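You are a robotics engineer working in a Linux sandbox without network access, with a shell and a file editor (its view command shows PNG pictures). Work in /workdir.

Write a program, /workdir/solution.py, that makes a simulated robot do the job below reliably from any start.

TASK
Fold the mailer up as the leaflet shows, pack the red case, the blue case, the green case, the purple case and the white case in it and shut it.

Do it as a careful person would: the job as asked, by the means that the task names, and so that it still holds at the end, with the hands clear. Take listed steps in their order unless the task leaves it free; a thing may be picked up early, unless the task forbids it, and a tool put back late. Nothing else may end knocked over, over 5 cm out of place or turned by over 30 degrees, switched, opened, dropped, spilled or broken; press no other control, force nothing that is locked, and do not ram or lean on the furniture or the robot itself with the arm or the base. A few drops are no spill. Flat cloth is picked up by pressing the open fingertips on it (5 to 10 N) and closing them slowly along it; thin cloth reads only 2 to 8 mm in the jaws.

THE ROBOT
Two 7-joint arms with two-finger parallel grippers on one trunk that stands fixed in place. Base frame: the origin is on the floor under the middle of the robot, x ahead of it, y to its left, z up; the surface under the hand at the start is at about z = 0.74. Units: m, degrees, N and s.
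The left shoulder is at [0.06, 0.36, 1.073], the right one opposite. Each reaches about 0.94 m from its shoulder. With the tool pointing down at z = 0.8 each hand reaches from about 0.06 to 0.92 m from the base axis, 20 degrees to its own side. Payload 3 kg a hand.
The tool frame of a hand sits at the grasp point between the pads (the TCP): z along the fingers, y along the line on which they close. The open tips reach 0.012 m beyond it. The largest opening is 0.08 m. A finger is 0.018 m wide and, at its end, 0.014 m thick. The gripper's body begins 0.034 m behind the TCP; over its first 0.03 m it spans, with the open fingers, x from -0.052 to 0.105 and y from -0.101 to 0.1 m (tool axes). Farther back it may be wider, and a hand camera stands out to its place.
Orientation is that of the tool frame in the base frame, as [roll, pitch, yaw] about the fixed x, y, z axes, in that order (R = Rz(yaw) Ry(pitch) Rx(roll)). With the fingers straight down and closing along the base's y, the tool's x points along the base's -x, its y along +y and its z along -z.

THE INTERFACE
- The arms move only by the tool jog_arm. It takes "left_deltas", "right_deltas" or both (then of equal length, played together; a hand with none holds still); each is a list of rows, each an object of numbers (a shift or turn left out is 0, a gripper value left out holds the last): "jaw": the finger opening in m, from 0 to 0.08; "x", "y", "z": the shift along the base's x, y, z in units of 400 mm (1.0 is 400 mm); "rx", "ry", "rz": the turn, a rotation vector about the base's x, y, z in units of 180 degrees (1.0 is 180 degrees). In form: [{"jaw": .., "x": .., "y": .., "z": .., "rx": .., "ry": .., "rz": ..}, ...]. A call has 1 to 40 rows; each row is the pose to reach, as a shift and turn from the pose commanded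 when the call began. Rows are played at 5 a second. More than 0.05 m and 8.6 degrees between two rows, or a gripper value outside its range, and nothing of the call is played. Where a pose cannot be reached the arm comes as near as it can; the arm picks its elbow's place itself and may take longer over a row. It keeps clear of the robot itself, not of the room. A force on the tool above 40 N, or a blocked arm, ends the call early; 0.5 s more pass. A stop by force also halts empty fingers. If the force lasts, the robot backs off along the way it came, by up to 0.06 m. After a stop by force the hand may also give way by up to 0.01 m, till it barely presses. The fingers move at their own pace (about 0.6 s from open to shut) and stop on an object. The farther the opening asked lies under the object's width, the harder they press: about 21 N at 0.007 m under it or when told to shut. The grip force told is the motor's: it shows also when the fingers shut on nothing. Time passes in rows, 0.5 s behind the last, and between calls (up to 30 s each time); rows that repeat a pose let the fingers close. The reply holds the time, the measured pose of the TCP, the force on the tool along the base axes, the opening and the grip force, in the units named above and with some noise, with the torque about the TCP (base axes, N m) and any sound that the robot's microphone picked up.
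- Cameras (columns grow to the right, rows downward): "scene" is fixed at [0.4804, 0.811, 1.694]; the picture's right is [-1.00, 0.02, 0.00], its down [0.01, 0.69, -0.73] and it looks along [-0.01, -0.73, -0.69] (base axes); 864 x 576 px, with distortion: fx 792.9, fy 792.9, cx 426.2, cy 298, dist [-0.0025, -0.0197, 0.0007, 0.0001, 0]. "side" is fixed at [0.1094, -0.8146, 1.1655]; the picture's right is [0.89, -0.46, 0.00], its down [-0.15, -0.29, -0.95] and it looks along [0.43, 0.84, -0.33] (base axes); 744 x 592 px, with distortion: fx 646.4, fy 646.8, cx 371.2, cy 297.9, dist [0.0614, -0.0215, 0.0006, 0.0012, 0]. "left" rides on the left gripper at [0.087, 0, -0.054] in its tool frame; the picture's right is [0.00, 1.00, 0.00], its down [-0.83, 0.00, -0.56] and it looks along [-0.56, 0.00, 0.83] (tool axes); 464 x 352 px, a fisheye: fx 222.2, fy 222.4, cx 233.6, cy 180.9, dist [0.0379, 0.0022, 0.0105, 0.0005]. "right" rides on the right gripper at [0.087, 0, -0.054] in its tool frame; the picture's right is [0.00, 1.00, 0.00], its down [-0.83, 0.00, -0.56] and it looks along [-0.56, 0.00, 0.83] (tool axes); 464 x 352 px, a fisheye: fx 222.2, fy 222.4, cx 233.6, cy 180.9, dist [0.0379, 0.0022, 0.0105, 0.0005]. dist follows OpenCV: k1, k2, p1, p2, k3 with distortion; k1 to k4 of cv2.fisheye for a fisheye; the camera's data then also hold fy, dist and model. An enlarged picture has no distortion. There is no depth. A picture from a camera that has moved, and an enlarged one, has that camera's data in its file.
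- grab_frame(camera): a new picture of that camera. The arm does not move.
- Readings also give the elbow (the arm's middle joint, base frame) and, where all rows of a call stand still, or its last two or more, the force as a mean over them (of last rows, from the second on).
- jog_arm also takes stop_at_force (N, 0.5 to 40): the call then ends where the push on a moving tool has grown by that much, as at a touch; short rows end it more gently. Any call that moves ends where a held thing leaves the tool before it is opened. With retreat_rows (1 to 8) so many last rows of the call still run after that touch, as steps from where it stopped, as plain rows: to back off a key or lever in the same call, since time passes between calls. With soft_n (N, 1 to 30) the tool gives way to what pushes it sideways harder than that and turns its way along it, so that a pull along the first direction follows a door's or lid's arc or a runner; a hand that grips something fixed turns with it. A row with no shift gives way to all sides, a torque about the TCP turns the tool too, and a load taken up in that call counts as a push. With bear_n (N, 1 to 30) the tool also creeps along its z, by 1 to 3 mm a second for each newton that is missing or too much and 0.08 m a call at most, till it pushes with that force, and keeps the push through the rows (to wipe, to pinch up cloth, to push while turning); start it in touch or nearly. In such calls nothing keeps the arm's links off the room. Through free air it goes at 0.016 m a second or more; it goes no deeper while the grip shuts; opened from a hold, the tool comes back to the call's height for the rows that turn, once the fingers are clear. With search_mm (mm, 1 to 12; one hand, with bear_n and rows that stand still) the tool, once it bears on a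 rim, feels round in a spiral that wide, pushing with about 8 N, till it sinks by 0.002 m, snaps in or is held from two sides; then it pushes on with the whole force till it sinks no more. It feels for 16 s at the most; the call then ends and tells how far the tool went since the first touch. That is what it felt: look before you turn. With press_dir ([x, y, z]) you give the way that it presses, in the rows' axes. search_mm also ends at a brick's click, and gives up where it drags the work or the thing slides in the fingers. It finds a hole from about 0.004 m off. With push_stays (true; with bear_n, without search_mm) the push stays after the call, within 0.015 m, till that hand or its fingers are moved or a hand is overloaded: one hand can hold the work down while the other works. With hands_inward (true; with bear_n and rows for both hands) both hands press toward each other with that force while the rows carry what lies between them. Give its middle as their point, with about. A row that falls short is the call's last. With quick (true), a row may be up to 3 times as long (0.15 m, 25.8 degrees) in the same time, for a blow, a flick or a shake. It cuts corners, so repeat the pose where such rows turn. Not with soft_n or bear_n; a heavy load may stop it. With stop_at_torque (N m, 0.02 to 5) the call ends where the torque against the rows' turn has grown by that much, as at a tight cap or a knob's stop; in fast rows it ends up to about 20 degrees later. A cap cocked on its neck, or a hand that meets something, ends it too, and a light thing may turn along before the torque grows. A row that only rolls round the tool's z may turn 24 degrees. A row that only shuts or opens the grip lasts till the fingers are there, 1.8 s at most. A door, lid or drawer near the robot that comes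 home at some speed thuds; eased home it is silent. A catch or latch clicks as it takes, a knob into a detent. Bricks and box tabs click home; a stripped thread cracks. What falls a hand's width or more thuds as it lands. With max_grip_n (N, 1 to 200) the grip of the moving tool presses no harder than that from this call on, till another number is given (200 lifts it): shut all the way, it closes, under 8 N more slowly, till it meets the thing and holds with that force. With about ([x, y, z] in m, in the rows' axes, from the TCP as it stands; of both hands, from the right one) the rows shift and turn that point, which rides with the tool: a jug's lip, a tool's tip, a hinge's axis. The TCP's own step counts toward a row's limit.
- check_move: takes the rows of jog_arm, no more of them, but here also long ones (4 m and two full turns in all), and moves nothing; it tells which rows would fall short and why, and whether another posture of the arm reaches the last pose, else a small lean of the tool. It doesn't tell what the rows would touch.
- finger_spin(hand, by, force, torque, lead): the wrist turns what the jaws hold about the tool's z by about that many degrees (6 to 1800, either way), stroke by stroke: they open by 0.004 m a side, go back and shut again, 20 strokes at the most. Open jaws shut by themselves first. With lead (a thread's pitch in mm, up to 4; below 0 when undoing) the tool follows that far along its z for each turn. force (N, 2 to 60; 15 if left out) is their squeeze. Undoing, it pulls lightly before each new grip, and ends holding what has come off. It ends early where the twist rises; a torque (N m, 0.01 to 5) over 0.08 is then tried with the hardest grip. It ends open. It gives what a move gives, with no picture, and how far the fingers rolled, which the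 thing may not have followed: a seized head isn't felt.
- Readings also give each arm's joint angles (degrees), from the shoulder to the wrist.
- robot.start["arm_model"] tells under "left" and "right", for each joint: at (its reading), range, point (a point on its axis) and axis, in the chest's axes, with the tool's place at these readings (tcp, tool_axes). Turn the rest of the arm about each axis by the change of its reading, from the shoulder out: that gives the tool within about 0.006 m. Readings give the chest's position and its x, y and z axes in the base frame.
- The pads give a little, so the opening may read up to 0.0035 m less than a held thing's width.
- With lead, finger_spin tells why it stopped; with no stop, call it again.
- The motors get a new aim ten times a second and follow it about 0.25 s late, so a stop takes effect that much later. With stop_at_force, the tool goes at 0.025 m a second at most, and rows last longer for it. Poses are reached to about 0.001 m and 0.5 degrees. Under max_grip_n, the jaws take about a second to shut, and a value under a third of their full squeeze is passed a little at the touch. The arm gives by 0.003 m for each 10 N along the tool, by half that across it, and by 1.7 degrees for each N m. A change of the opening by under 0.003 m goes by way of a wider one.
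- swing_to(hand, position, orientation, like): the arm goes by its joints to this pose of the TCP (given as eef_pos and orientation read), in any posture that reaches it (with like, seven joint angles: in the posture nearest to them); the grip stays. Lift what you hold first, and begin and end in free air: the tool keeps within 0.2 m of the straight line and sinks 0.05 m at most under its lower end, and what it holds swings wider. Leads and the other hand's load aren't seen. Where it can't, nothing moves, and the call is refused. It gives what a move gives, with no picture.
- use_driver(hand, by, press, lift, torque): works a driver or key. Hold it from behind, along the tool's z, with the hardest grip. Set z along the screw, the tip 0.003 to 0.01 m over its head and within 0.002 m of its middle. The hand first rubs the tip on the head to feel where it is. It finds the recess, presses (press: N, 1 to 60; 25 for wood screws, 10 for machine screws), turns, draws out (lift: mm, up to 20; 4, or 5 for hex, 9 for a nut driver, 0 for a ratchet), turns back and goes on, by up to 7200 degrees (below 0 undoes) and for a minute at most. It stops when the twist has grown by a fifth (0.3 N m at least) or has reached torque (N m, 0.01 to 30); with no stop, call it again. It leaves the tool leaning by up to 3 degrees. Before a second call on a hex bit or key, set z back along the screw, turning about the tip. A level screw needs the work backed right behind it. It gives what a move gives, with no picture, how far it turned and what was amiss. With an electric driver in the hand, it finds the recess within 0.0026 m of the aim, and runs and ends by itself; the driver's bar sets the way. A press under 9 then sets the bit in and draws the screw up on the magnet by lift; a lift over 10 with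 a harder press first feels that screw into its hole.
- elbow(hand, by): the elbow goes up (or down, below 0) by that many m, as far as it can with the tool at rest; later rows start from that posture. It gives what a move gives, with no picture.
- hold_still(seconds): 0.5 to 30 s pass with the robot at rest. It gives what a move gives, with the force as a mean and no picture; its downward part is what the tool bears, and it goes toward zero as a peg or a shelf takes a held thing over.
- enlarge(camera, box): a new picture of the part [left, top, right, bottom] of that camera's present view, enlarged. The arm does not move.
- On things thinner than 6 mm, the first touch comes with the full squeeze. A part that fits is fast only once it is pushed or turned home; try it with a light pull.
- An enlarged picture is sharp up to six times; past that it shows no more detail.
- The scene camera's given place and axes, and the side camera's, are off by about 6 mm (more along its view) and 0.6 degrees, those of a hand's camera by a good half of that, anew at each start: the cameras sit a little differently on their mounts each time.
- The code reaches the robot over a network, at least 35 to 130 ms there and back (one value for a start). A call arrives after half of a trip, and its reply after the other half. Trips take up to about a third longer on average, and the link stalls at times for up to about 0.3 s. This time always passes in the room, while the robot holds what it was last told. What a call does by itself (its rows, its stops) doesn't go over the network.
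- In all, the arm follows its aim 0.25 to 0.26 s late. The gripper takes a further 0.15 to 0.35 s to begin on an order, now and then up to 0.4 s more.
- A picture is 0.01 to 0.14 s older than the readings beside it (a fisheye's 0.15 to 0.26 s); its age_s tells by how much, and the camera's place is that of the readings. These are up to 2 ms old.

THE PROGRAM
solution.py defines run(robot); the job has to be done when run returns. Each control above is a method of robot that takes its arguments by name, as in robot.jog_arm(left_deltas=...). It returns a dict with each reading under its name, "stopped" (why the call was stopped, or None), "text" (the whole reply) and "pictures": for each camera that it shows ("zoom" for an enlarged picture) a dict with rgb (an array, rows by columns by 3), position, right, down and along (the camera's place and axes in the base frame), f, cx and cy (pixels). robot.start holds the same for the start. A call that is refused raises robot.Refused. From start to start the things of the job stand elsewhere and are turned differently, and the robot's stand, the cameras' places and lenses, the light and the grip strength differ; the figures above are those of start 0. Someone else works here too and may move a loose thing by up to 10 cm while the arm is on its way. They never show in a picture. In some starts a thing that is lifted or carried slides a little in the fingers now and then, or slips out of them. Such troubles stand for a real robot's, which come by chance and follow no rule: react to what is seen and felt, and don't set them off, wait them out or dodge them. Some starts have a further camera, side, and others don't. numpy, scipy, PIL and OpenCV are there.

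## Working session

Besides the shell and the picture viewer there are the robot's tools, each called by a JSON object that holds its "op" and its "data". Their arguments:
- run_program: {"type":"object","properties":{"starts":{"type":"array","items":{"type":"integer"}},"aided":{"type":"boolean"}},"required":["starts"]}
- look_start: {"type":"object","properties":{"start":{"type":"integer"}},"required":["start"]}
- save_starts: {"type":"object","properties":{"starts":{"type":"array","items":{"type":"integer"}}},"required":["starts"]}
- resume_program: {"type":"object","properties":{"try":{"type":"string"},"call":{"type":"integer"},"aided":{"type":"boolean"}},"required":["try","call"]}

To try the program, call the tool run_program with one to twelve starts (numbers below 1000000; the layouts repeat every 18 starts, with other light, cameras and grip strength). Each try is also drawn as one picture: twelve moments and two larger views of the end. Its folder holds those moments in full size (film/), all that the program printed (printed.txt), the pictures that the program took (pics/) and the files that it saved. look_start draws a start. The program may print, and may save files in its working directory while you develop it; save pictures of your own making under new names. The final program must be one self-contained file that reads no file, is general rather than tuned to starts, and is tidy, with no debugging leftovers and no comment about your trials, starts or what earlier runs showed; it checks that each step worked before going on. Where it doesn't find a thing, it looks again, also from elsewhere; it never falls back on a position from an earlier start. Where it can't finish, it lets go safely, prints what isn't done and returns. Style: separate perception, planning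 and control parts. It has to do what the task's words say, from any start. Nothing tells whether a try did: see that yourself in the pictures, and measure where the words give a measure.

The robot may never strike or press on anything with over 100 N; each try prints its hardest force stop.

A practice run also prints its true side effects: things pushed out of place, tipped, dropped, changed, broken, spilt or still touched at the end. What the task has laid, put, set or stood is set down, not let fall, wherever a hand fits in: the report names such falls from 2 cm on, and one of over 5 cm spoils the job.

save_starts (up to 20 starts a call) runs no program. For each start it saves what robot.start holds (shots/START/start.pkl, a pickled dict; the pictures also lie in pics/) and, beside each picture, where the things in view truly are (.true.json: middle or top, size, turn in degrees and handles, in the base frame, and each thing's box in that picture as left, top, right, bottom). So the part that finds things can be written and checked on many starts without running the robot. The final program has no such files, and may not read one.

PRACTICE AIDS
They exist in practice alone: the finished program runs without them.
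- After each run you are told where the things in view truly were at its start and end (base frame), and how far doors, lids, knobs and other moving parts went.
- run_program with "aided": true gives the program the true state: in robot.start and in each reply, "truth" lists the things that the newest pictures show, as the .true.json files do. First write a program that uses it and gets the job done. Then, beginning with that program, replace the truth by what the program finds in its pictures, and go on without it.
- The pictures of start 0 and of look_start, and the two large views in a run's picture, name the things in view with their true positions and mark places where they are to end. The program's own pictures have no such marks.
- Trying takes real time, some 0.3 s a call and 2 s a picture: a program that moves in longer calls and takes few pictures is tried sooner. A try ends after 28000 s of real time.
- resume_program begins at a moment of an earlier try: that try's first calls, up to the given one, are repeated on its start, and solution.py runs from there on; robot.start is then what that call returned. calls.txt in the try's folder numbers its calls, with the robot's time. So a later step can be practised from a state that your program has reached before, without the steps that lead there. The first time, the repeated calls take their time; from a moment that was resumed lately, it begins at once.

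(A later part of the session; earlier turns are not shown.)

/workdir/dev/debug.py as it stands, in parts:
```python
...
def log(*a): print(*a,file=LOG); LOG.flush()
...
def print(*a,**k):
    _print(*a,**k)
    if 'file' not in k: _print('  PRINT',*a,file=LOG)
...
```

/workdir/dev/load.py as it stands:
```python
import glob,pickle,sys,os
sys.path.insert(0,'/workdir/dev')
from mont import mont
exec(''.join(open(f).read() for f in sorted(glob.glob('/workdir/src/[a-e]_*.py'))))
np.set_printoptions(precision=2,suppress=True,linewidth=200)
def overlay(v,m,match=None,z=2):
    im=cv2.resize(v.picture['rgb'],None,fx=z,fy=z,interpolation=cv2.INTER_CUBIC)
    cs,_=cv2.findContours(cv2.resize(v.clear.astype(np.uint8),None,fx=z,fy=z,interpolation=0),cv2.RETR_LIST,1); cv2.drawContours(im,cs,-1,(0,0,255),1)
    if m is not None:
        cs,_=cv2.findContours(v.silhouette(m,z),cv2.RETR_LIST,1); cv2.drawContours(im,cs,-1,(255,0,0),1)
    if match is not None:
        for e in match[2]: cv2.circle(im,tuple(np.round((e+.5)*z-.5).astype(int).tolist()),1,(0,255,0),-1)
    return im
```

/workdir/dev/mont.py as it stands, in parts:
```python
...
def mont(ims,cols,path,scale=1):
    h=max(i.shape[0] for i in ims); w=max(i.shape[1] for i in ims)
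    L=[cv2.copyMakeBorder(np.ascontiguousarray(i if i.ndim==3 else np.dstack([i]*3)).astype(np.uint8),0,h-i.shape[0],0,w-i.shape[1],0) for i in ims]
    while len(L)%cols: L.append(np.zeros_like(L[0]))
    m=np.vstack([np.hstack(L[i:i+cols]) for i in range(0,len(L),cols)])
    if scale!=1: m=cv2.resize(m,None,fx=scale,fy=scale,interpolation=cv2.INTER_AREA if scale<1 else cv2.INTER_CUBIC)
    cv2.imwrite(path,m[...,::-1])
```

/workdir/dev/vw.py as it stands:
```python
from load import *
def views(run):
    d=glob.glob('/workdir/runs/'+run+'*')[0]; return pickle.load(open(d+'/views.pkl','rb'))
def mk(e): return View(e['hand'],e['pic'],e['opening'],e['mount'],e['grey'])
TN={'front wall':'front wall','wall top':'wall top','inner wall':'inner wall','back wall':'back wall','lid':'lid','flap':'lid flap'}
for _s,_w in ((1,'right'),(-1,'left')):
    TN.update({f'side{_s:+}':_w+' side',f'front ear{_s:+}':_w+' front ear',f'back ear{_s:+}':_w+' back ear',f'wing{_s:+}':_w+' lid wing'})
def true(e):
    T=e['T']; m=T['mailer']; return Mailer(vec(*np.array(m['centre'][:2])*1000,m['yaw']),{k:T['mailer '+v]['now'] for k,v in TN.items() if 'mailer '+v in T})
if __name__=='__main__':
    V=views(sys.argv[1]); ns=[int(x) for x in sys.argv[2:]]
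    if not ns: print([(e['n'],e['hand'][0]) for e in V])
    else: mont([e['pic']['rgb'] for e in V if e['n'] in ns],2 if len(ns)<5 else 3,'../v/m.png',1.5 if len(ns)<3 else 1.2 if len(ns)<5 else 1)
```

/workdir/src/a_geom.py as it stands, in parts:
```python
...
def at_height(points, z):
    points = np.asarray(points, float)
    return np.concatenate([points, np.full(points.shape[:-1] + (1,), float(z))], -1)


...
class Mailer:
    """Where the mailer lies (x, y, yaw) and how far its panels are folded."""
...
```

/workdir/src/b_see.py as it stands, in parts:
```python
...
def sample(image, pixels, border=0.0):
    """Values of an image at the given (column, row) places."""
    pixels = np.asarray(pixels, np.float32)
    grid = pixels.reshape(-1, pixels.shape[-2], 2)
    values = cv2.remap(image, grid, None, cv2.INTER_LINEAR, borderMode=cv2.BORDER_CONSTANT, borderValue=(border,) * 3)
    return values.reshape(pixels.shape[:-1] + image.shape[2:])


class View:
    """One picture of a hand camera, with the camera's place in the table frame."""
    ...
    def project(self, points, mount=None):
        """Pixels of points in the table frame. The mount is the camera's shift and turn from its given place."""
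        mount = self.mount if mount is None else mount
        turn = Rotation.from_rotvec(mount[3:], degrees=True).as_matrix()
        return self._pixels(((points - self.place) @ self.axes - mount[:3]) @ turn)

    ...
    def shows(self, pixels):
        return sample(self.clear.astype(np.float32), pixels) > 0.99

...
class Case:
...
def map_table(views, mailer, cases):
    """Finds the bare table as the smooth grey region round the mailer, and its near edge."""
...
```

```bash
cd /workdir && ./lg 078_start35 8 | head -42; ./lg 078_start27 8 | head -22; ./lg 078_start34 7 | tail -12; ls runs/078_start34/film
```

```text
== 078_start35
#### 8 shutting the lid (call 363, 818 s)
365 826s descend<lower |r 0,-84.7,33.7 F0,0,0 j80.1/0 | 
366 828s stop_front<shut_lid |r 1,-71.2,34.7 F0,-0,-0 j80.1/0 |  M-0.9,2.3,-90 t0
368 833s descend<lower |l 0,206.1,53.3 F1,-1,0 j0.1/29 | 
369 839s swing_lid_over<shut_lid |l 1,59.2,105.1 F-0,1,1 j0.1/29 | bw=91 l=10
370 843s swing_lid_over<shut_lid |l 1,16.8,74.3 F-1,3,3 j0.1/30 | l=63
371 845s steer<tuck_flap |l -0,15.5,72.0 F2,2,2 j0.1/30 | l=67
372 846s tuck_flap<<genexpr> |l y14.8 F3 |r -1,-88.3,78.9 F0,1,-0 j80.1/0 | be-=92
373 850s tuck_flap<<genexpr> |l y15.6 F3 |r 0,-56.1,64.1 F-0,-3,-0 j80.1/0 | bw=87 l=72 f=94
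374 852s tuck_flap<<genexpr> |l 0,16.7,70.4 F0,2,2 j0.1/30 |r -0,-54.7,60.4 F-0,-3,0 j80.1/0 | l=75 M1.8,4.3,-90 t0
375 853s tuck_flap<<genexpr> |l 0,16.4,68.4 F0,1,3 j0.1/30 |r 1,-56.4,54.0 F0,-2,0 j80.1/0 | l=78 f=90
376 854s tuck_flap<<genexpr> |l 0,16.6,68.2 F0,3,8 j0.1/29 |r 1,-56.2,54.2 F-0,-3,0 j80.1/0 | 
377 856s tuck_flap<<genexpr> |l 0,16.7,68.0 F-1,4,16 j0.1/29 |r -0,-56.3,55.4 F0,-0,0 j80.1/0 | 
378 857s tuck_flap<<genexpr> |l 0,16.3,67.9 F-1,6,22 j0.1/30 |r -0,-58.0,55.1 F0,0,0 j80.1/0 | 
379 858s steer<tuck_flap |l 0,11.8,69.0 F-0,3,5 j0.1/29 | 
380 860s tuck_flap<<genexpr> |l y11.0 F4 |r 0,-88.3,77.5 F-0,-1,-0 j80.1/0 | be-=89 M-1.9,-0.5,-90 t0
381 864s tuck_flap<<genexpr> |l y11.7 F5 |r 0,-56.1,64.1 F0,-6,0 j80.1/0 | bw=83 l=81 f=83
382 866s tuck_flap<<genexpr> |l 1,15.8,69.7 F-0,1,1 j0.1/30 |r -0,-51.1,59.9 F-0,-1,1 j80.1/0 | iw=98 M1.8,7.3,-90 t0
383 867s tuck_flap<<genexpr> |l 1,16.8,69.5 F1,-1,5 j0.1/29 |r 1,-53.6,54.7 F-0,-0,0 j80.1/0 | 
384 868s tuck_flap<<genexpr> |l 1,16.7,69.1 F1,1,10 j0.1/29 |r -0,-55.3,54.7 F0,-0,0 j80.1/0 | 
385 870s tuck_flap<<genexpr> |l 0,16.8,68.7 F2,-0,20 j0.1/30 |r -0,-57.0,54.7 F-0,-0,0 j80.1/0 | 
386 871s steer<tuck_flap |l 1,14.6,69.2 F-2,1,4 j0.1/30 |  M0.2,5.5,-90 t0
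387 873s tuck_flap<<genexpr> |l y14.5 F5 |r -0,-85.5,77.3 F-0,0,-1 j80.1/0 | 
388 877s tuck_flap<<genexpr> |l y14.5 F4 |r 1,-53.7,64.2 F0,0,-0 j80.1/0 | 
389 878s tuck_flap<<genexpr> |l -1,16.9,69.1 F-1,1,3 j0.1/29 |r -0,-51.2,59.8 F0,-0,0 j80.1/0 | 
390 880s tuck_flap<<genexpr> |l 0,16.7,69.1 F-2,1,5 j0.1/30 |r -0,-53.1,55.2 F-0,-2,2 j80.1/0 | 
391 881s tuck_flap<<genexpr> |l 0,16.7,69.0 F-3,1,10 j0.1/30 |r 0,-53.2,54.6 F-0,-1,1 j80.1/0 | 
392 883s tuck_flap<<genexpr> |l 0,16.6,68.7 F-4,2,19 j0.1/30 |r -0,-57.1,54.7 F-0,0,-0 j80.1/0 | 
393 884s shut_lid<shut |l y14.8 F20 |r -1,-99.6,47.5 F-1,-0,-0 j80.1/0 | 
394 887s shut_lid<shut |l 1,116.6,110.2 F-1,-0,-0 j0.1/30 | bw=52 l=48 f=62 M-0.8,3.5,-90 t0
  PRINT Looking again: the flap would not go in
  FIT 2v matched 0.87 cpu 2.7 err [ 1.6  0.6 -0.4] w+=104/93 w-=106/95 bw=54/52 l=45/48
  CASES  red:[487.  49.] m0.84 e4.1 a-1
  CASES  blue:[534.  51.] m0.82 e3.3 a-4
  CASES  green:[533. -34.] m0.92 e3.7 a3
  CASES  purple:[487. -35.] m0.88 e3.7 a2
  CASES  white:[511.   4.] m0.88 e4.5 a1
400 907s descend<lower |r 0,-85.0,34.3 F0,-0,-0 j80.1/0 | 
401 909s stop_front<shut_lid |r 1,-71.7,34.4 F-0,-0,0 j80.1/0 |  M-0.6,1.5,-91 t0
403 914s descend<lower |l -0,104.0,96.9 F0,1,-0 j0.0/30 | 
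404 918s swing_lid_over<shut_lid |l 0,19.1,78.7 F0,1,1 j0.0/29 | bw=85 l=65
== 078_start27
#### 8 shutting the lid (call 323, 754 s)
325 762s descend<lower |l -0,-85.3,34.5 F-0,0,0 j80.1/0 | 
326 764s stop_front<shut_lid |l -1,-71.3,33.4 F0,0,0 j80.1/0 |  M0.9,2.2,-91 t0
328 770s descend<lower |r 0,205.8,52.8 F-0,1,0 j0.1/32 | 
329 775s swing_lid_over<shut_lid |r 1,59.9,105.0 F0,2,1 j0.1/31 | bw=91 l=10
330 780s swing_lid_over<shut_lid |r 0,17.2,73.7 F1,1,3 j0.1/32 | l=64
331 781s steer<tuck_flap |l y-73.3 F2 |r 0,15.8,72.7 F-0,3,2 j0.1/32 | 
332 783s tuck_flap<<genexpr> |l -0,-87.6,77.1 F-1,-0,0 j80.1/0 |r y15.1 F3 | l=66
333 787s tuck_flap<<genexpr> |l -1,-57.1,64.6 F1,-2,1 j80.1/0 |r y16.1 F3 | bw=89 l=69 f=98
334 788s tuck_flap<<genexpr> |l -0,-55.2,59.8 F-1,-3,0 j80.1/0 |r 0,17.1,70.4 F1,2,2 j0.1/32 | l=72
335 790s tuck_flap<<genexpr> |l 0,-55.3,55.5 F0,-3,0 j80.1/0 |r -0,15.5,68.0 F1,2,1 j0.1/32 | l=77
336 791s tuck_flap<<genexpr> |l 0,-55.4,53.9 F-0,-2,0 j80.1/0 |r 0,14.9,65.9 F-1,1,1 j0.1/32 | bw=85 l=82 f=90
337 793s tuck_flap<<genexpr> |l -0,-57.5,54.8 F-0,0,0 j80.1/0 |r 0,15.6,65.2 F0,0,4 j0.1/32 | 
338 794s tuck_flap<<genexpr> |l 0,-57.8,54.9 F0,-0,-0 j80.1/0 |r 0,14.8,63.3 F1,1,4 j0.1/32 | l=86
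339 796s shut_lid<shut |l -1,-99.5,46.7 F-1,-0,-0 j80.1/0 | 
340 797s steer<press_home |r -0,11.9,60.5 F1,-1,4 j0.1/32 | l=89 f=88
341 799s steer<press_home |r -1,11.8,56.4 F1,-1,2 j0.1/32 | l=93 M-1.2,2.4,-92 t0
342 800s steer<press_home |r -0,12.4,55.7 F-1,-1,3 j0.1/32 | f=85
343 806s wait<press_home |r y14.3 F3 | 
344 808s shut_lid<shut |r -0,42.7,123.5 F1,-0,0 j0.1/32 | 
  FIT 2v matched 0.99 cpu 2.7 err [0.1 0.3 0.1] s+=98/92 w+=109/94 w-=103/93 f=66/85 bw=86/86 l=94/94
372 849s grip<move_case |r 758,-51.9,22.2 F-0,0,0 j36.7/20 w[-3  0  9] t0 | 
373 850s move_case<pack_case |r 758,-51.9,68.9 F-1,0,-1 j36.7/20 w[-2  0  9] t0 | 
374 855s move_case<pack_case |r 467,71.5,67.6 F0,-0,0 j36.7/20 w[-2  0  9] t0 | 
375 857s lower_case<move_case |r 467,71.4,30.1 F0,-0,-1 j36.7/20 w[-2  0  9] t0 | 
376 859s lower_case<move_case |r 467,71.0,25.0 F-0,-0,0 j36.7/20 w[-2  0  9] t0 |  touch
377 861s grip<release_case |r 467,71.0,25.0 F-0,-0,0 j43.5/0 w[-2  0  9] t0 | 
378 862s release_case<move_case |r 468,70.4,84.0 F-0,-1,-0 j43.5/0 w[-2  1 68] t0 | 
  FIT 2v matched 0.91 cpu 0.4 err [ 1.6 -0.2  0.6] w+=103/95 w-=107/95
  CASES  red:[478. 117.] m0.84 e4.3 a-6
  CASES  red:[478. 120.] m0.82 e1.8 a-5
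  CASES  blue:[434. 106.] m0.83 e5.0 a0
  CASES  white:[468.  76.] m0.87 e3.3 a0
00_0s.png
01_43s.png
02_70s.png
03_125s.png
04_178s.png
05_227s.png
06_325s.png
07_405s.png
08_562s.png
09_779s.png
10_871s.png
11_986s.png
```

View /workdir/runs/078_start34/film.png

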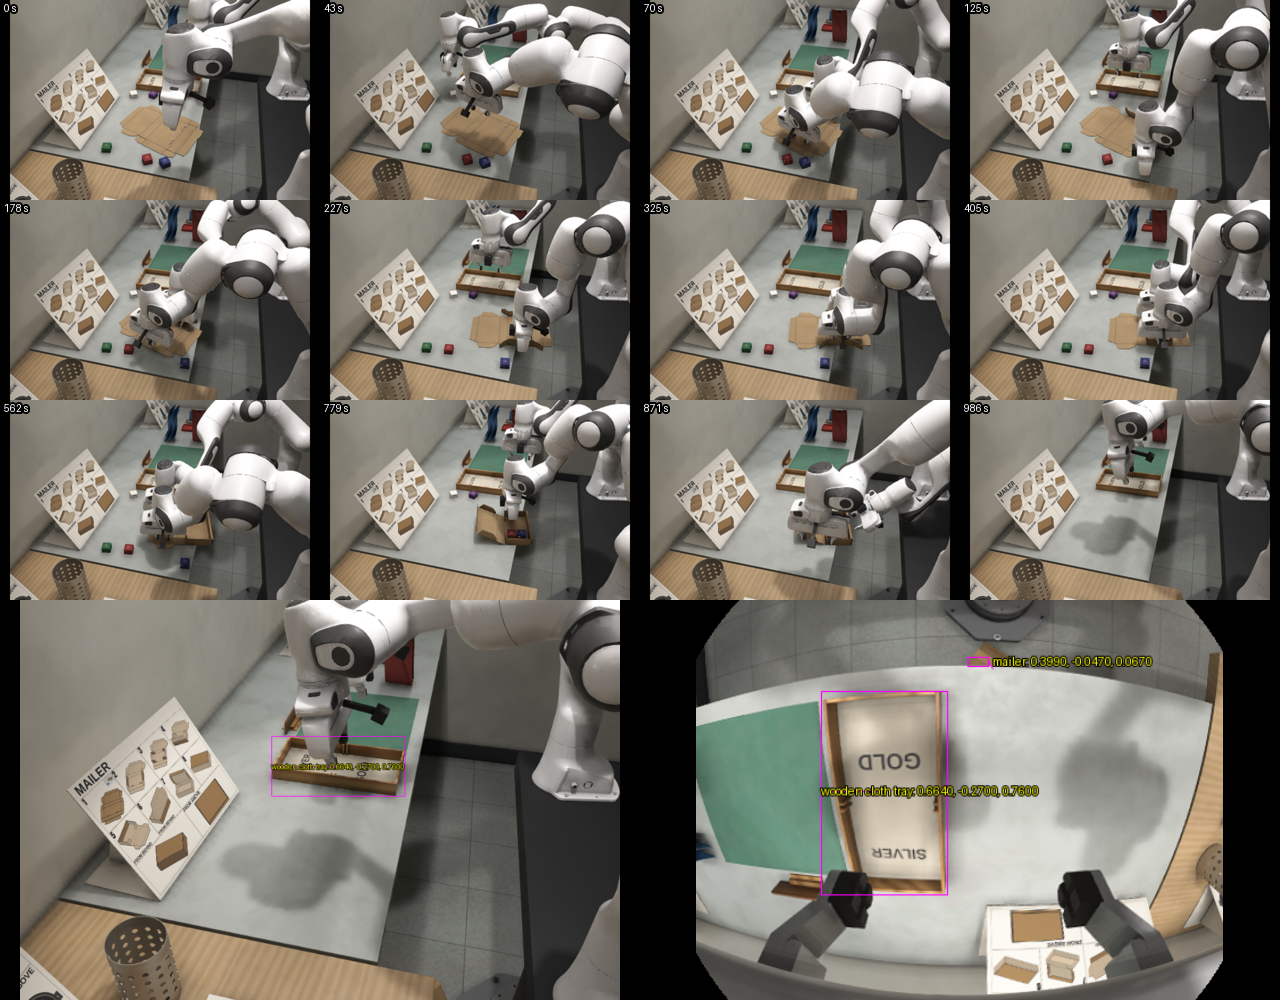

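```bash
cd /workdir && cat > dev/drift.py <<'E'
import sys,glob,pickle,numpy as np,re
for d in sorted(glob.glob('/workdir/runs/'+sys.argv[1]+'*')):
    try: S=pickle.load(open(d+'/states.pkl','rb'))
    except Exception: continue
    if 1 not in S: continue
    e=S[1]['table'][1]
    print(d[-7:],' '.join(f"{k}:{S[k]['mailer']['pose'][0]-e[0]:.0f},{S[k]['mailer']['pose'][1]:.0f},{S[k]['mailer']['pose'][2]:.0f}" for k in S if k>2))
E
python3 dev/drift.py 077; python3 dev/drift.py 078; ./lg 078_start34 6; ./lg 078_start34 5 | tail -30
```

```text
start24 3:86,5,-89 4:91,7,-87 5:93,8,-87 6:96,7,-87 7:96,8,-86 8:96,8,-86 9:102,9,-86 10:102,9,-86
start26 3:84,31,-89 4:87,32,-88 5:89,35,-88 6:93,34,-87 7:94,37,-86 8:95,36,-86 9:99,37,-86 10:99,37,-86
start27 3:85,-16,-90
start29 3:85,51,-90 4:95,53,-88 5:102,55,-88 6:104,55,-88 7:106,56,-88 8:107,56,-88 9:113,55,-87 10:113,55,-87
start30 3:87,104,-90
start32 3:87,-96,-90 4:96,-96,-87
start33 3:75,56,-90 4:77,56,-91 5:79,58,-92
start27 3:84,-16,-90 4:87,-16,-90 5:91,-17,-90 6:94,-16,-91 7:96,-18,-92 8:96,-17,-92 9:101,-17,-92 10:101,-17,-92
start28 3:84,-16,-90 4:89,-17,-93 5:92,-17,-93 6:95,-16,-93 7:95,-17,-95 8:95,-17,-95 9:101,-18,-95 10:101,-18,-95
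start30 3:83,107,-90 4:91,108,-89 5:92,106,-89 6:96,106,-88 7:94,108,-88 8:94,108,-88
start32 3:85,-96,-90 4:95,-97,-87 5:98,-96,-87 6:100,-95,-87 7:99,-97,-87 8:99,-97,-87 9:105,-97,-88 10:105,-97,-88
start33 3:75,56,-90 4:84,56,-90 5:88,57,-90 6:90,57,-89 7:87,59,-89 8:87,59,-89 9:91,61,-89 10:91,61,-89
start34 3:84,72,-81 4:93,72,-78 5:96,71,-78 6:98,71,-78 7:100,71,-78 8:101,71,-77
start35 3:85,8,-90 4:89,10,-90 5:95,8,-90 6:98,8,-90 7:100,6,-90 8:101,7,-90
start36 3:86,-72,-90 4:99,-74,-91 5:105,-72,-91 6:108,-72,-91 7:108,-73,-92 8:108,-73,-91 9:111,-75,-92 10:111,-75,-92
== 078_start34
#### 6 folding the flap and the back wall (call 267, 634 s)
269 640s descend<lower |r -54,-52.0,26.6 F-0,-0,-0 j29.8/0 | 
270 642s grip<hold_front_wall |r -54,-52.0,26.6 F0,0,0 j9.4/20 | wt=80 M1.3,1.8,-78 t0
271 643s tip_mailer<hold_front_wall |r -55,-56.0,27.1 F1,-1,-0 j9.4/20 |  M0.8,-0.4,-78 t4
273 648s descend<lower |l 41,196.9,23.9 F1,0,-1 j75.8/0 | 
274 648s crease_flap<flap |l 40,197.0,20.0 F-0,-0,0 j75.8/0 | 
275 650s crease_flap<flap |l 41,194.9,19.7 F1,3,0 j57.9/2 |r y-57.1 F3 |  M0.2,-2.5,-78 t4
276 652s crease_flap<flap |l 42,189.3,16.9 F0,9,2 j58.8/4 |r y-59.2 F9 | l=4 f=13 M-0.1,-5.7,-77 t2
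277 653s crease_flap<flap |l 41,189.1,14.5 F4,5,14 j58.5/3 |r y-58.9 F8 | f=17
278 660s crease_flap<flap |l 41,167.2,24.4 F3,9,15 j25.9/0 |r y-58.8 F9 | f=115
279 663s wait<crease_flap |l y167.1 F18 |r y-58.8 F9 | 
280 664s crease_flap<flap |l 41,183.8,22.4 F3,3,15 j53.6/0 |r y-58.6 F9 | f=64
281 666s crease_flap<flap |l 40,181.8,83.1 F-0,0,0 j55.0/0 | l=-0 M0.8,-0.4,-78 t3
282 667s tip_mailer<flap |r -55,-52.6,27.0 F-0,0,1 j9.3/20 |  M0.6,0.6,-78 t0
283 669s grip<let_go |r 420,6.0,26.9 F-0,0,0 j27.1/0 | 
  FIT 2v matched 0.98 cpu 1.4 err [ 0.7 -0.5  0.5] w-=102/95 f=62/64
289 680s descend<lower |r -55,-52.5,26.3 F0,0,0 j29.4/0 | 
290 682s grip<hold_front_wall |r -55,-52.5,26.2 F0,-0,0 j9.3/20 | 
291 683s tip_mailer<hold_front_wall |r -54,-55.5,27.7 F-0,-0,0 j9.4/20 |  M1.6,-0.4,-78 t4
293 688s descend<lower |l 62,175.5,22.6 F-0,1,-0 j80.1/0 | 
294 689s raise_back_wall<back_wall |l 62,145.4,57.7 F1,4,0 j80.1/0 |r y-56.7 F4 | l=10 M1.0,-2.5,-77 t4
295 690s tip_mailer<raise_back_wall |r -55,-54.1,26.1 F-1,-3,0 j9.4/20 | l=12 M0.6,-0.6,-77 t1
296 696s raise_back_wall<back_wall |l 62,164.7,142.6 F0,1,-0 j80.1/0 | l=1
297 697s grip<let_go |r 421,5.2,26.5 F-0,0,0 j27.2/0 | 
  FIT 2v matched 0.92 cpu 1.5 err [ 1.  -0.2  0.5] w-=104/95 bw=26/-0
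231 534s pry_up<fold_panel |l y155.3 F29 |r 128,154.8,12.6 F11,-0,1 j0.1/16 | 
232 536s pry_up<fold_panel |l y155.3 F29 |r 128,154.9,12.6 F12,-1,1 j0.1/15 | 
233 541s pry_up<fold_panel |l y155.6 F28 |r 115,155.4,32.7 F1,-0,-0 j0.1/15 | w+=7
234 542s pry_up<fold_panel |l y155.3 F30 |r 134,154.9,27.4 F0,-0,1 j0.1/15 | 
235 544s fold_panel<fold_wings |l y155.4 F30 |r 132,154.8,13.9 F-0,-1,1 j0.1/15 | 
236 548s fold_panel<fold_wings |l y155.5 F29 |r 97,155.8,34.7 F4,0,1 j0.1/16 | w+=101
237 551s fold_panel<fold_wings |l y155.3 F29 |r 79,155.4,23.7 F4,1,3 j0.1/16 | w+=158
238 562s wait<fold_panel |l y156.3 F29 |r y156.4 F3 | 
239 565s fold_panel<fold_wings |l y155.4 F29 |r 118,155.5,56.7 F0,1,-0 j0.1/16 | w+=95
240 566s let_go<fold_wings |l y166.0 F27 |r 634,-11.8,109.1 F0,-0,-1 j0.1/15 | 
244 574s swing_elbow<raise_elbows J[[16, 2, 3, 144, -1, 34, -70], [4, 14, 31, 129, -11, 39, -47]] | 
  FIT 2v matched 0.97 cpu 1.5 err [ 0.9 -1.1  0.4] w+=95/95
246 579s swing_elbow<pin J[[11, -6, -2, 147, -1, 39, -80], [-13, 54, 60, 93, -45, 58, -45]] | 
248 583s descend<lower |r -64,155.3,20.7 F0,0,-1 j39.7/0 | 
249 585s feel_for<touch |r -64,155.3,16.3 F-0,-0,-0 j39.8/0 |  touch
250 588s hold_down<hold_down |r -63,156.3,15.7 F-4,-8,24 j39.8/0 |  M1.0,0.3,-78 t0
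252 592s descend<lower |l 135,153.6,17.7 F-0,-1,-0 j0.1/15 |r y155.4 F29 | 
253 594s feel_for<touch |l 136,154.9,12.7 F0,-0,0 j0.1/16 |r y155.4 F29 |  touch
254 597s pry_up<fold_panel |l 130,154.6,13.0 F4,0,-1 j0.1/16 |r y155.4 F29 | 
255 598s pry_up<fold_panel |l 130,154.6,12.6 F11,-1,3 j0.1/16 |r y155.3 F28 | 
256 604s pry_up<fold_panel |l 116,155.2,33.3 F0,-1,-0 j0.1/16 |r y155.7 F27 | w-=5
257 606s pry_up<fold_panel |l 135,155.2,28.5 F-0,-0,0 j0.1/16 |r y155.4 F30 | 
258 607s fold_panel<fold_wings |l 134,155.2,13.8 F1,1,0 j0.1/16 |r y155.4 F28 | 
259 611s fold_panel<fold_wings |l 97,155.4,34.9 F4,-0,1 j0.1/16 |r y155.7 F28 | w-=101
260 614s fold_panel<fold_wings |l 80,155.1,23.5 F4,1,3 j0.1/16 |r y155.4 F27 | w-=159
261 625s wait<fold_panel |l y157.2 F4 |r y157.9 F28 | 
262 628s fold_panel<fold_wings |l 119,154.4,56.7 F-1,0,-1 j0.1/16 |r y155.6 F29 | w-=95
263 629s let_go<fold_wings |l 586,221.2,109.3 F0,-0,-1 j0.1/16 |r y42.5 F27 | 
267 634s swing_elbow<raise_elbows J[[13, 2, 6, 144, 0, 34, -71], [12, 14, 23, 129, -9, 38, -48]] | 
  FIT 2v matched 0.97 cpu 1.6 err [ 1.5 -0.7  0.3] w-=102/95
```

```bash
cd /workdir && grep "  mailer" runs/078_start34/log.txt; cd dev && cat > t9.py <<'E'
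from vw import *
V=[e for e in views(sys.argv[1]) if e['n']<10]
S=pickle.load(open(glob.glob('/workdir/runs/'+sys.argv[1]+'*')[0]+'/states.pkl','rb'))[1]
vs=[View(e['hand'],e['pic'],e['opening'],S['mounts'][e['hand']],e['grey']) for e in V]
m=Mailer(**S['mailer']); cs=[Case(**c) for c in S['cases'].values()]
t=map_table(vs,m,cs); print(t.edge)
ims=[]
for v in vs:
    px=v.project(at_height(t.grid.points,0)); im=(sample(v.rgb,px)*v.shows(px)[...,None]).astype(np.uint8)
    t1=map_table([v],m,cs)
    shade = np.log(cv2.GaussianBlur(v.colour, (0, 0), 0.8) + 10)
    if t1 is not None:
        c,_=cv2.findContours(t1.free.astype(np.uint8),cv2.RETR_LIST,1); cv2.drawContours(im,c,-1,(255,0,0),1)
    ims.append(im)
mont(ims+[e['pic']['rgb'][:300,32:432] for e in V[:3]],3,'../v/m.png',1)
E
python3 t9.py 078_start34
```

```text
  mailer [ 586.7  113.2 -109.5] edge [361.6  57.3   9. ] station [445.6  70.6 -81. ] lead -1
[361.6   57.27   9.  ]
```

View /workdir/v/m.png

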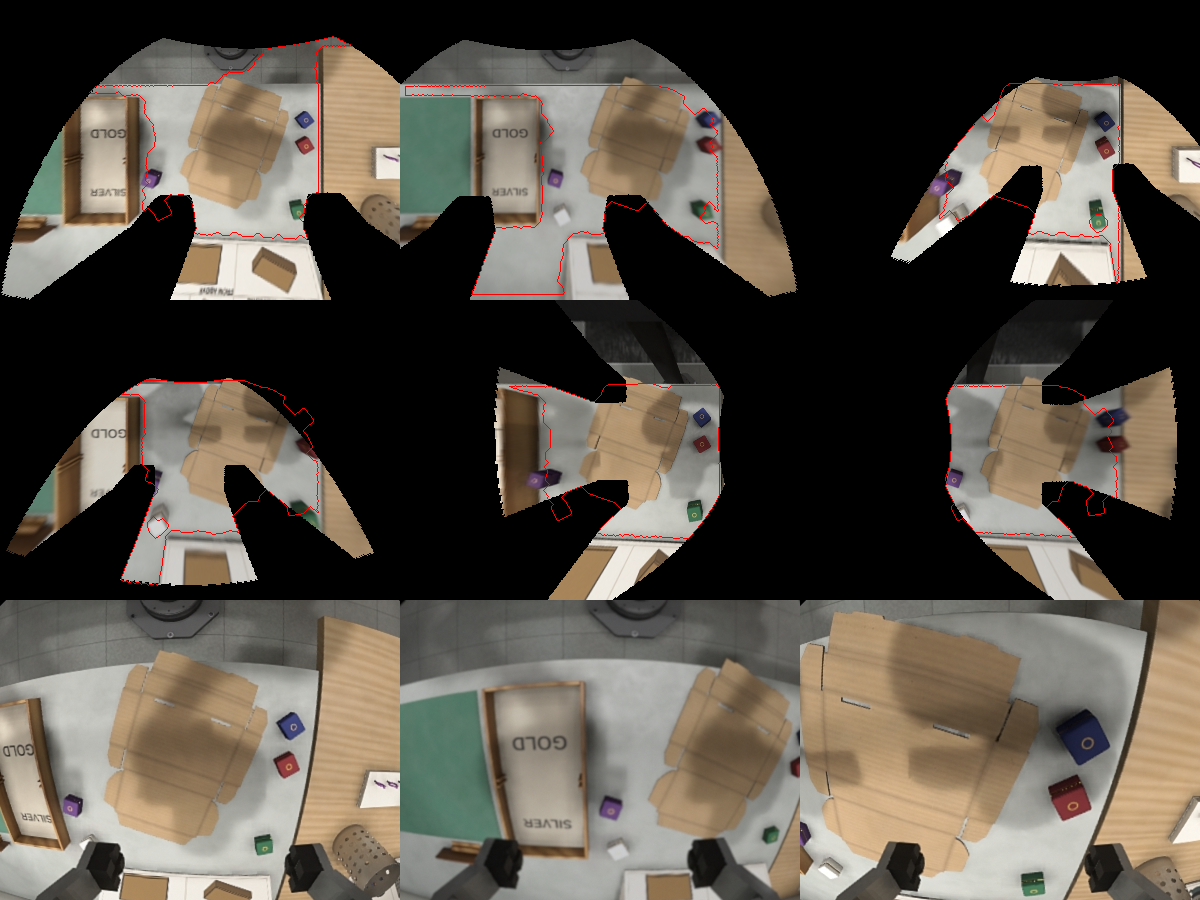

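```bash
cd /workdir && ./lg 078_start35 8 "travel|_cross|CASES" | sed -n 35,75p; for s in 28 32 33 36; do ./lg 078_start$s 8 | grep -E "tuck|swing_lid" | cut -c1-150; done
```

```text
401 909s stop_front<shut_lid |r 1,-71.7,34.4 F-0,-0,0 j80.1/0 |  M-0.6,1.5,-91 t0
403 914s descend<lower |l -0,104.0,96.9 F0,1,-0 j0.0/30 | 
404 918s swing_lid_over<shut_lid |l 0,19.1,78.7 F0,1,1 j0.0/29 | bw=85 l=65
405 919s swing_lid_over<shut_lid |l 0,16.6,73.1 F-1,-0,2 j0.0/30 | l=73
406 920s steer<tuck_flap |l -0,15.4,72.6 F-1,0,1 j0.0/29 | 
407 922s tuck_flap<<genexpr> |r -1,-87.2,78.7 F0,0,-0 j80.1/0 | 
408 926s tuck_flap<<genexpr> |l y15.9 F3 |r 1,-57.7,64.4 F-1,-3,0 j80.1/0 | bw=82 l=77 f=87
409 928s tuck_flap<<genexpr> |l -0,16.0,69.7 F0,1,2 j0.0/30 |r 0,-54.6,59.9 F-0,-2,0 j80.1/0 | l=80 f=85 M-0.4,3.4,-91 t0
410 929s tuck_flap<<genexpr> |l -0,16.3,69.3 F-1,0,4 j0.0/29 |r -0,-55.3,56.4 F-0,-3,5 j80.1/0 | f=82 M-0.4,5.4,-91 t0
411 930s tuck_flap<<genexpr> |l -0,16.0,69.2 F-3,2,9 j0.0/30 |r 1,-56.7,53.6 F0,-1,2 j80.1/0 | 
412 932s tuck_flap<<genexpr> |l -0,15.9,69.0 F-3,3,18 j0.0/29 |r -0,-57.4,54.3 F0,0,-0 j80.1/0 | 
413 933s tuck_flap<<genexpr> |l -0,15.8,68.9 F-3,5,23 j0.0/29 |r 0,-58.6,54.6 F0,-0,0 j80.1/0 | 
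414 935s steer<tuck_flap |l -0,12.4,69.7 F1,3,4 j0.0/29 | bw=84
415 936s tuck_flap<<genexpr> |r -1,-88.1,77.4 F-0,0,0 j80.1/0 | f=62 M0.4,2.1,-91 t0
416 940s tuck_flap<<genexpr> |r 1,-56.0,65.3 F0,-2,-0 j80.1/0 | 
417 942s tuck_flap<<genexpr> |l -0,16.9,69.9 F-0,0,-0 j0.0/29 |r -1,-52.6,60.8 F-0,-1,2 j80.1/0 | l=84 M-0.5,9.4,-91 t0
418 943s tuck_flap<<genexpr> |l -0,15.3,68.7 F0,-0,-0 j0.0/29 |r 0,-55.0,57.3 F-1,-4,10 j80.1/0 | f=59
419 945s tuck_flap<<genexpr> |l -0,15.1,66.2 F0,0,1 j0.0/30 |r 1,-54.4,52.7 F-1,-2,11 j80.0/0 | l=86 f=49 M0.5,13.4,-90 t0
420 946s tuck_flap<<genexpr> |l 0,15.1,65.0 F-0,-1,2 j0.0/29 |r 0,-58.0,52.1 F-0,-0,0 j80.1/0 | f=52
421 948s tuck_flap<<genexpr> |l 0,14.0,63.5 F2,0,3 j0.0/29 |r 0,-58.9,55.0 F-0,-0,-0 j80.1/0 | f=48
422 949s shut_lid<shut |r 1,-99.5,48.4 F-0,0,1 j80.1/0 | 
423 950s steer<press_home |l 0,13.1,61.4 F2,-0,7 j0.0/30 | l=89 f=36
424 952s steer<press_home |l 0,12.5,58.9 F2,-0,11 j0.0/30 | f=21
425 953s steer<press_home |l 0,12.3,56.9 F4,-2,18 j0.0/30 | l=92 f=2
426 959s wait<press_home |l y13.7 F17 | f=-7
427 962s shut_lid<shut |l -1,41.0,120.1 F-1,-0,1 j0.0/29 | l=63 f=13 M0.5,9.1,-90 t0
  FIT 2v matched 0.81 cpu 2.4 err [ 2.   0.  -0.3] be+=95/88 w+=104/93 w-=106/94 f=65/14 bw=57/86 l=51/55
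432 977s descend<lower |r 1,-84.9,33.8 F0,-1,-0 j80.1/0 | bw=52
433 979s stop_front<shut_lid |r 0,-72.1,34.7 F0,-0,-0 j80.1/0 |  M-0.0,2.0,-90 t0
435 984s descend<lower |l -0,93.7,96.9 F-0,-0,-0 j0.0/19 | 
436 988s swing_lid_over<shut_lid |l 0,16.8,74.9 F-0,1,1 j0.0/19 | bw=84 l=72 w-=93
437 989s swing_lid_over<shut_lid |l 0,16.2,72.7 F-0,1,1 j0.0/19 | l=76
438 990s steer<tuck_flap |l -0,16.5,73.0 F1,1,1 j0.0/18 | 
439 992s tuck_flap<<genexpr> |r -0,-88.4,77.6 F0,0,-0 j80.1/0 | bw=81 w+=90 M-1.0,-0.9,-91 t0
440 996s tuck_flap<<genexpr> |l y20.6 F11 |r 1,-58.9,64.9 F0,-9,-1 j80.1/0 | l=73 f=51
441 997s tuck_flap<<genexpr> |l 0,19.8,75.6 F3,13,15 j0.0/19 |r -1,-58.3,57.6 F-1,-12,-4 j80.1/0 | f=58
442 999s tuck_flap<<genexpr> |l 0,19.4,75.1 F1,15,21 j0.0/19 |r -1,-57.1,54.0 F-2,-14,-7 j80.1/0 | f=64
443 1000s steer<tuck_flap |l -0,18.9,75.9 F-1,14,15 j0.0/19 |r y-57.0 F12 | f=67
444 1001s tuck_flap<<genexpr> |r 2,-88.3,78.7 F0,1,-1 j80.1/0 | bw=85 l=80 f=13
445 1005s tuck_flap<<genexpr> |r -0,-54.7,64.5 F0,-1,1 j80.1/0 | l=84 f=33 M0.0,11.1,-90 t0
446 1007s tuck_flap<<genexpr> |l 0,15.9,69.8 F-0,-0,0 j0.0/19 |r -1,-53.6,58.8 F-0,-0,1 j80.1/0 | l=86
343 780s swing_lid_over<shut_lid |r -0,59.8,104.3 F-0,1,0 j0.0/23 | bw=91 l=8 M0.9,1.3,-95 t3
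344 785s swing_lid_over<shut_lid |l y-74.2 F4 |r 0,17.3,73.0 F-1,4,1 j0.0/23 | l=64 M1.1,-0.7,-95 t0
345 786s steer<tuck_flap |l y-74.1 F3 |r -0,16.2,72.7 F1,3,2 j0.0/24 | 
346 788s tuck_flap<<genexpr> |l -1,-88.2,78.3 F-0,0,0 j80.1/0 |  M1.3,-2.7,-95 t0
347 791s tuck_flap<<genexpr> |l -1,-58.3,65.2 F0,-3,1 j80.1/0 | l=68 f=101
348 793s tuck_flap<<genexpr> |l 0,-54.2,59.3 F0,-2,0 j80.1/0 |r -0,17.1,70.5 F1,2,2 j0.0/23 | bw=88 l=73 M1.0,2.1,-95 t0
349 794s tuck_flap<<genexpr> |l -1,-55.3,54.5 F-0,-2,0 j80.1/0 |r 0,15.7,68.8 F-1,1,2 j0.0/23 | l=75
350 796s tuck_flap<<genexpr> |l 1,-56.0,54.5 F-0,-2,0 j80.1/0 |r 0,16.4,66.3 F-0,1,2 j0.0/23 | l=80 f=93
351 797s tuck_flap<<genexpr> |l 0,-56.8,54.9 F0,-0,-0 j80.1/0 |r 0,14.7,64.8 F1,1,2 j0.0/22 | 
352 798s tuck_flap<<genexpr> |l -0,-57.8,54.9 F-0,-0,0 j80.1/0 |r -1,15.1,62.5 F1,0,3 j0.0/23 | bw=85 l=86 f=89
351 832s swing_lid_over<shut_lid |r 1,58.8,105.3 F-0,1,1 j0.0/21 | bw=91 l=11 f=63
352 837s swing_lid_over<shut_lid |r 0,17.0,74.3 F1,-0,3 j0.0/21 | l=63
353 838s steer<tuck_flap |r -0,16.1,71.2 F1,-0,3 j0.0/21 | l=67
354 840s tuck_flap<<genexpr> |l 1,-85.4,77.3 F-0,0,0 j80.2/0 |r y16.7 F4 | be-=92
355 843s tuck_flap<<genexpr> |l 0,-56.8,66.2 F0,-3,0 j80.1/0 |r y17.8 F3 | f=100
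356 845s tuck_flap<<genexpr> |l -0,-54.0,59.1 F0,-3,0 j80.2/0 |r 0,17.7,71.1 F-0,2,2 j0.0/21 | bw=88 l=72 f=98 M1.4,4.8,-87 t0
357 846s tuck_flap<<genexpr> |l -0,-54.3,55.3 F-0,-1,0 j80.2/0 |r -1,16.6,68.0 F1,2,2 j0.0/21 | l=77 f=93
358 848s tuck_flap<<genexpr> |l -0,-54.3,54.4 F-0,-0,0 j80.2/0 |r 0,16.2,66.6 F-1,1,4 j0.0/21 | l=80
359 849s tuck_flap<<genexpr> |l -0,-55.7,54.1 F0,-0,0 j80.2/0 |r 0,16.1,64.7 F-1,1,4 j0.0/22 | bw=86 l=82 f=91
360 851s tuck_flap<<genexpr> |l -1,-57.6,55.1 F-0,-0,0 j80.2/0 |r 0,15.9,63.4 F-1,1,4 j0.0/21 | 
353 835s swing_lid_over<shut_lid |l -1,59.3,105.0 F-0,2,1 j0.1/26 | bw=91 l=9 M0.1,1.6,-89 t3
354 840s swing_lid_over<shut_lid |l -0,17.5,74.9 F-0,3,2 j0.1/25 |r y-73.6 F3 | l=61 M1.2,-0.4,-89 t0
355 841s steer<tuck_flap |l -0,16.1,72.1 F0,2,3 j0.1/26 |r y-73.5 F3 | l=65
356 843s tuck_flap<<genexpr> |l y15.5 F3 |r 0,-87.2,77.6 F-1,0,0 j79.8/0 | be+=97
357 847s tuck_flap<<genexpr> |l y16.0 F3 |r -0,-58.5,64.8 F-0,-3,1 j79.8/0 | l=68 f=99
358 848s tuck_flap<<genexpr> |l 0,17.5,70.9 F1,3,2 j0.1/25 |r -0,-54.3,59.7 F-0,-3,0 j79.8/0 | bw=88 l=72 f=101
359 850s tuck_flap<<genexpr> |l 0,16.0,67.5 F-0,3,2 j0.1/26 |r 0,-54.5,54.2 F-0,-3,-0 j79.8/0 | l=77
360 851s tuck_flap<<genexpr> |l -0,15.6,66.1 F0,2,2 j0.1/26 |r -0,-56.1,55.5 F-0,-3,0 j79.8/0 | bw=86 l=81 f=91
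361 852s tuck_flap<<genexpr> |l -0,16.1,65.9 F-0,2,2 j0.1/26 |r 0,-56.1,54.3 F0,-1,0 j79.8/0 | 
362 854s tuck_flap<<genexpr> |l -0,14.8,62.7 F-1,1,3 j0.1/26 |r -0,-56.9,55.5 F-0,0,0 j79.8/0 | l=86 be+=95
380 897s swing_lid_over<shut_lid |r 0,59.5,104.8 F-0,2,-0 j0.0/31 | bw=90 l=8 M2.0,3.2,-92 t6
381 902s swing_lid_over<shut_lid |l y-73.9 F3 |r -0,17.5,73.8 F1,3,2 j0.0/30 | iw=99 l=62 M2.1,-0.7,-92 t0
382 903s steer<tuck_flap |l y-73.8 F4 |r -0,16.0,72.3 F1,3,2 j0.0/30 | l=65
383 905s tuck_flap<<genexpr> |l 1,-86.6,77.6 F-0,0,0 j79.9/0 |r y15.2 F3 |  M2.2,-2.7,-92 t0
384 909s tuck_flap<<genexpr> |l -0,-57.2,65.1 F1,-3,1 j79.9/0 |r y15.6 F3 | l=69 f=101
385 911s tuck_flap<<genexpr> |l 0,-55.4,59.7 F1,-3,0 j79.9/0 |r 0,16.4,70.5 F-1,2,2 j0.0/31 | bw=87 l=73 M2.1,1.9,-91 t0
386 912s tuck_flap<<genexpr> |l -0,-55.3,54.6 F0,-3,0 j79.9/0 |r 0,16.0,68.2 F-0,2,2 j0.0/30 | l=78 f=97
387 914s tuck_flap<<genexpr> |l -0,-56.4,54.4 F0,-2,0 j79.9/0 |r -0,15.7,65.8 F1,2,2 j0.0/30 | l=81 f=90
388 915s tuck_flap<<genexpr> |l 0,-57.0,54.6 F-0,-0,-0 j79.9/0 |r 0,14.7,65.9 F-0,2,3 j0.0/30 | 
389 916s tuck_flap<<genexpr> |l -0,-57.9,54.7 F0,0,-0 j79.9/0 |r -0,14.5,63.5 F0,1,3 j0.0/31 | bw=85 l=85
```

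```bash
cd /workdir && sed -n '/^def lid_point/,/^# ---- Room/p' src_073/c_plan.py; sed -n '/^def raise_back_wall/,/^def lower_case/p' src_073/d_ctrl.py
```

```text
def lid_point(wall, lid, short=0.0):
    """(y, z) on the lid's outer face, `short` of its nose, with the back wall and the lid folded by these angles."""
    return (56.5, CARD / 2) + 37.5 * heading(wall) + (103.3 - short) * heading(wall + lid) + CARD / 2 * heading(wall + lid - 90)


def on_front_corner():
    """The helping hand's shut fingers on the front wall, leaning out of the lid's way."""
    return fingertip((-86, -57.9, 39.6), tool(-100, 20), (-4.5, 0), 0)


def nose_push(wall, lid, roll=0.0):
    """The far pad behind the lid's nose."""
    y, z = lid_point(wall, lid) - 2.5 * np.clip((80 - wall) / 50, 0, 1) * heading(wall + lid)
    return far_pad((LEAD_X, y, z - 11), roll, 80)


def lid_press(wall, gape, short, roll=0.0, jaw=80.0, sink=0.0):
    """The far pad's end on the lid, which stands `gape` degrees open."""
    y, z = lid_point(wall, 180 - gape - wall, short)
    return far_pad((LEAD_X, y, z - sink), roll, jaw)


def lid_swing(wall, lid):
    """The far finger behind the lid, on its nose as long as the lid leans back."""
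    return nose_push(wall, lid) if wall + lid < 97 else lid_press(wall, 180 - wall - lid, 14)


def lid_lowering(wall, gape, sink=0.0):
    """The far pad on the middle of the lid, with the lid's nose clear of the gripper's body."""
    short = np.interp(gape, (24, 50, 62, 72, 85), (TUCK, 52, 56, 45, 42))
    return lid_press(wall, gape, short, np.interp(gape, (24, 40, 62, 75), (-2, 0, -7, 0)), sink=sink)


def nose_press(gape, lift=0.0):
    """The helping hand's shut fingers on the lid's nose."""
    y, z = lid_point(90, 90 - gape)
    return Pose(vec(-78, y, z + TIP + lift), tool(180, 6), 0)


def tucking_grip(gape, flap, distance, short, squeeze=0.0):
    """The far pad's end on the lid and the near pad on the flap, which is folded by `flap`, `distance` from its hinge."""
    lid = 180 - gape
    on_lid = lid_point(90, 90 - gape, short)
    on_flap = lid_point(90, 90 - gape) - CARD / 2 * heading(lid - 90) + min(distance, FLAP_LENGTH) * heading(lid + flap)
    span, past = on_lid - on_flap - CARD / 2 * heading(lid + flap - 90), max(0, distance - FLAP_LENGTH)
    jaw = np.sqrt(span @ span - past ** 2)
    return far_pad((LEAD_X, *on_lid), bearing(span) + bearing((jaw, past)), jaw).opened(None if squeeze is None else jaw - squeeze)


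# ---- Room on the table ----
def raise_back_wall(lead, helper):
    """Lifts the lid by its nose till the back wall's fold is set; the helper holds the tipped mailer."""
    def lifting(wall):
        return nose_push(wall, min(13, wall), np.interp(wall, (3, 15), (-10, 0)))

    lead.lower(far_pad((LEAD_X, 212, 3), -10, 80))
    lead.go(far_pad((LEAD_X, 199, 3), -10, 80), *[lifting(wall) for wall in (4, 6, 8, 11, 14)], step=15)
    tip_mailer(helper, 0)
    lead.go(*[lifting(wall) for wall in (*steps(14, 66, 4), *steps(66, 20, 6))], far_pad((LEAD_X, 205, 130), 0, 80))


def swing_lid_over(lead, helper, wall, lid):
    """Stands the back wall up from these folds and brings the lid forward. Returns how far open the lead then holds it."""
    helper.pin(on_front_corner(), 20)
    lead.lower(nose_push(wall - 5, lid).shifted(y=12))
    lead.go(nose_push(wall - 5, lid), nose_push(wall, lid), lid_swing(wall + 3, lid + 5),
            *[lid_swing(angle, lid + 13) for angle in steps(wall + 4, 82, 4)])
    first, last = 85 - lid, min(62, 78 - lid)
    lead.go(*[lid_press(83, first, 42)] * 2, step=6)
    lead.go(*[lid_lowering(min(90, 84 + 0.4 * (first - gape)), gape) for gape in steps(first, last, 2.5)])
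    return last


def lower_lid(lead, helper, gape):
    """The helper presses the lid down by its nose till the lead can hold it alone, and goes back to holding the mailer."""
    aside, corner = Pose(vec(-190, -20, 130), tool(180)), on_front_corner()
    helper.go(helper.aim.shifted(z=18), helper.aim.shifted(y=-40, z=36), aside, step=20)
    helper.go(Pose(vec(-190, 20, 190), tool(180, 6)), *[nose_press(gape + 8, 30)] * 2)
    helper.arms.settle(helper.name, 0.5)
    helper.go(nose_press(gape + 8, 3), *map(nose_press, steps(gape + 8, gape - 4, 3)))
    gapes = steps(gape - 4, 24, 3)
    lead.arms.move({**helper.path(map(nose_press, gapes)), **lead.path([lid_lowering(90, gape, -2) for gape in gapes])})
    lead.go(*[lid_press(90, 24, TUCK, 2, jaw, -3) for jaw in (75, 70, 70, 70)])
    lead.steer(*[lid_press(90, 24, TUCK, 4, 70, 1)] * 2, step=2)
    helper.go(nose_press(24, 25), aside)
    helper.go(corner.shifted(x=-30, y=-40, z=36), *[corner.shifted(y=-6, z=16)] * 2, step=20)
    helper.descend(corner.shifted(z=4.5))
    helper.feel_for(corner)
    helper.hold_down(16)


def release_lid(hand):
    """Lets the lid spring open without dragging the mailer."""
    hand.grip(80)
    way = [(y, z) for y, z in ((20, 100), (60, 122), (115, 128)) if y > hand.aim.at[1] + 40]
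    hand.go(*[far_pad((LEAD_X, y, z), 0, 80) for y, z in way], far_pad((LEAD_X, 120, 165), 0, 80), step=6)


def press_lid(hand):
    """Presses home a lid whose flap is in."""
    home = Pose(vec(20, -32, 38 + TIP), tool(0), 0)
    hand.lower(home.shifted(z=45))
    hand.go(home, step=2, stop_at_force=8)


def tuck_flap(hand):
    """Bends the flap under, leads it in behind the front wall and presses the lid home."""
    hand.steer(*[lid_press(90, 24, TUCK, 4, 70, 1)] * 3, turn=3)
    path = [tucking_grip(24, flap, 35, TUCK, np.interp(flap, (60, 90), (0, 2.5))) for flap in range(57, 118, 3)]
    hand.steer(*path, *[path[-1]] * 3, max_grip_n=200)
    for gape in 24, 22, 20, 18, 16, 14, 12:
        hand.steer(*[tucking_grip(gape, 114, 1.5 * gape - 2, TUCK, None)] * 3, turn=2)
        if hand.force[2] > 16:
            return False
    hand.steer(*[lid_press(90, 12, TUCK, 6, 58)] * 4, turn=3)
    for gape in 8, 4, 0:
        hand.steer(*[lid_press(90, gape, TUCK, -1, 58)] * 3, turn=3)
        if hand.force[2] > 14:
            return gape == 0
    return True


def lower_case(hand, pose):
```

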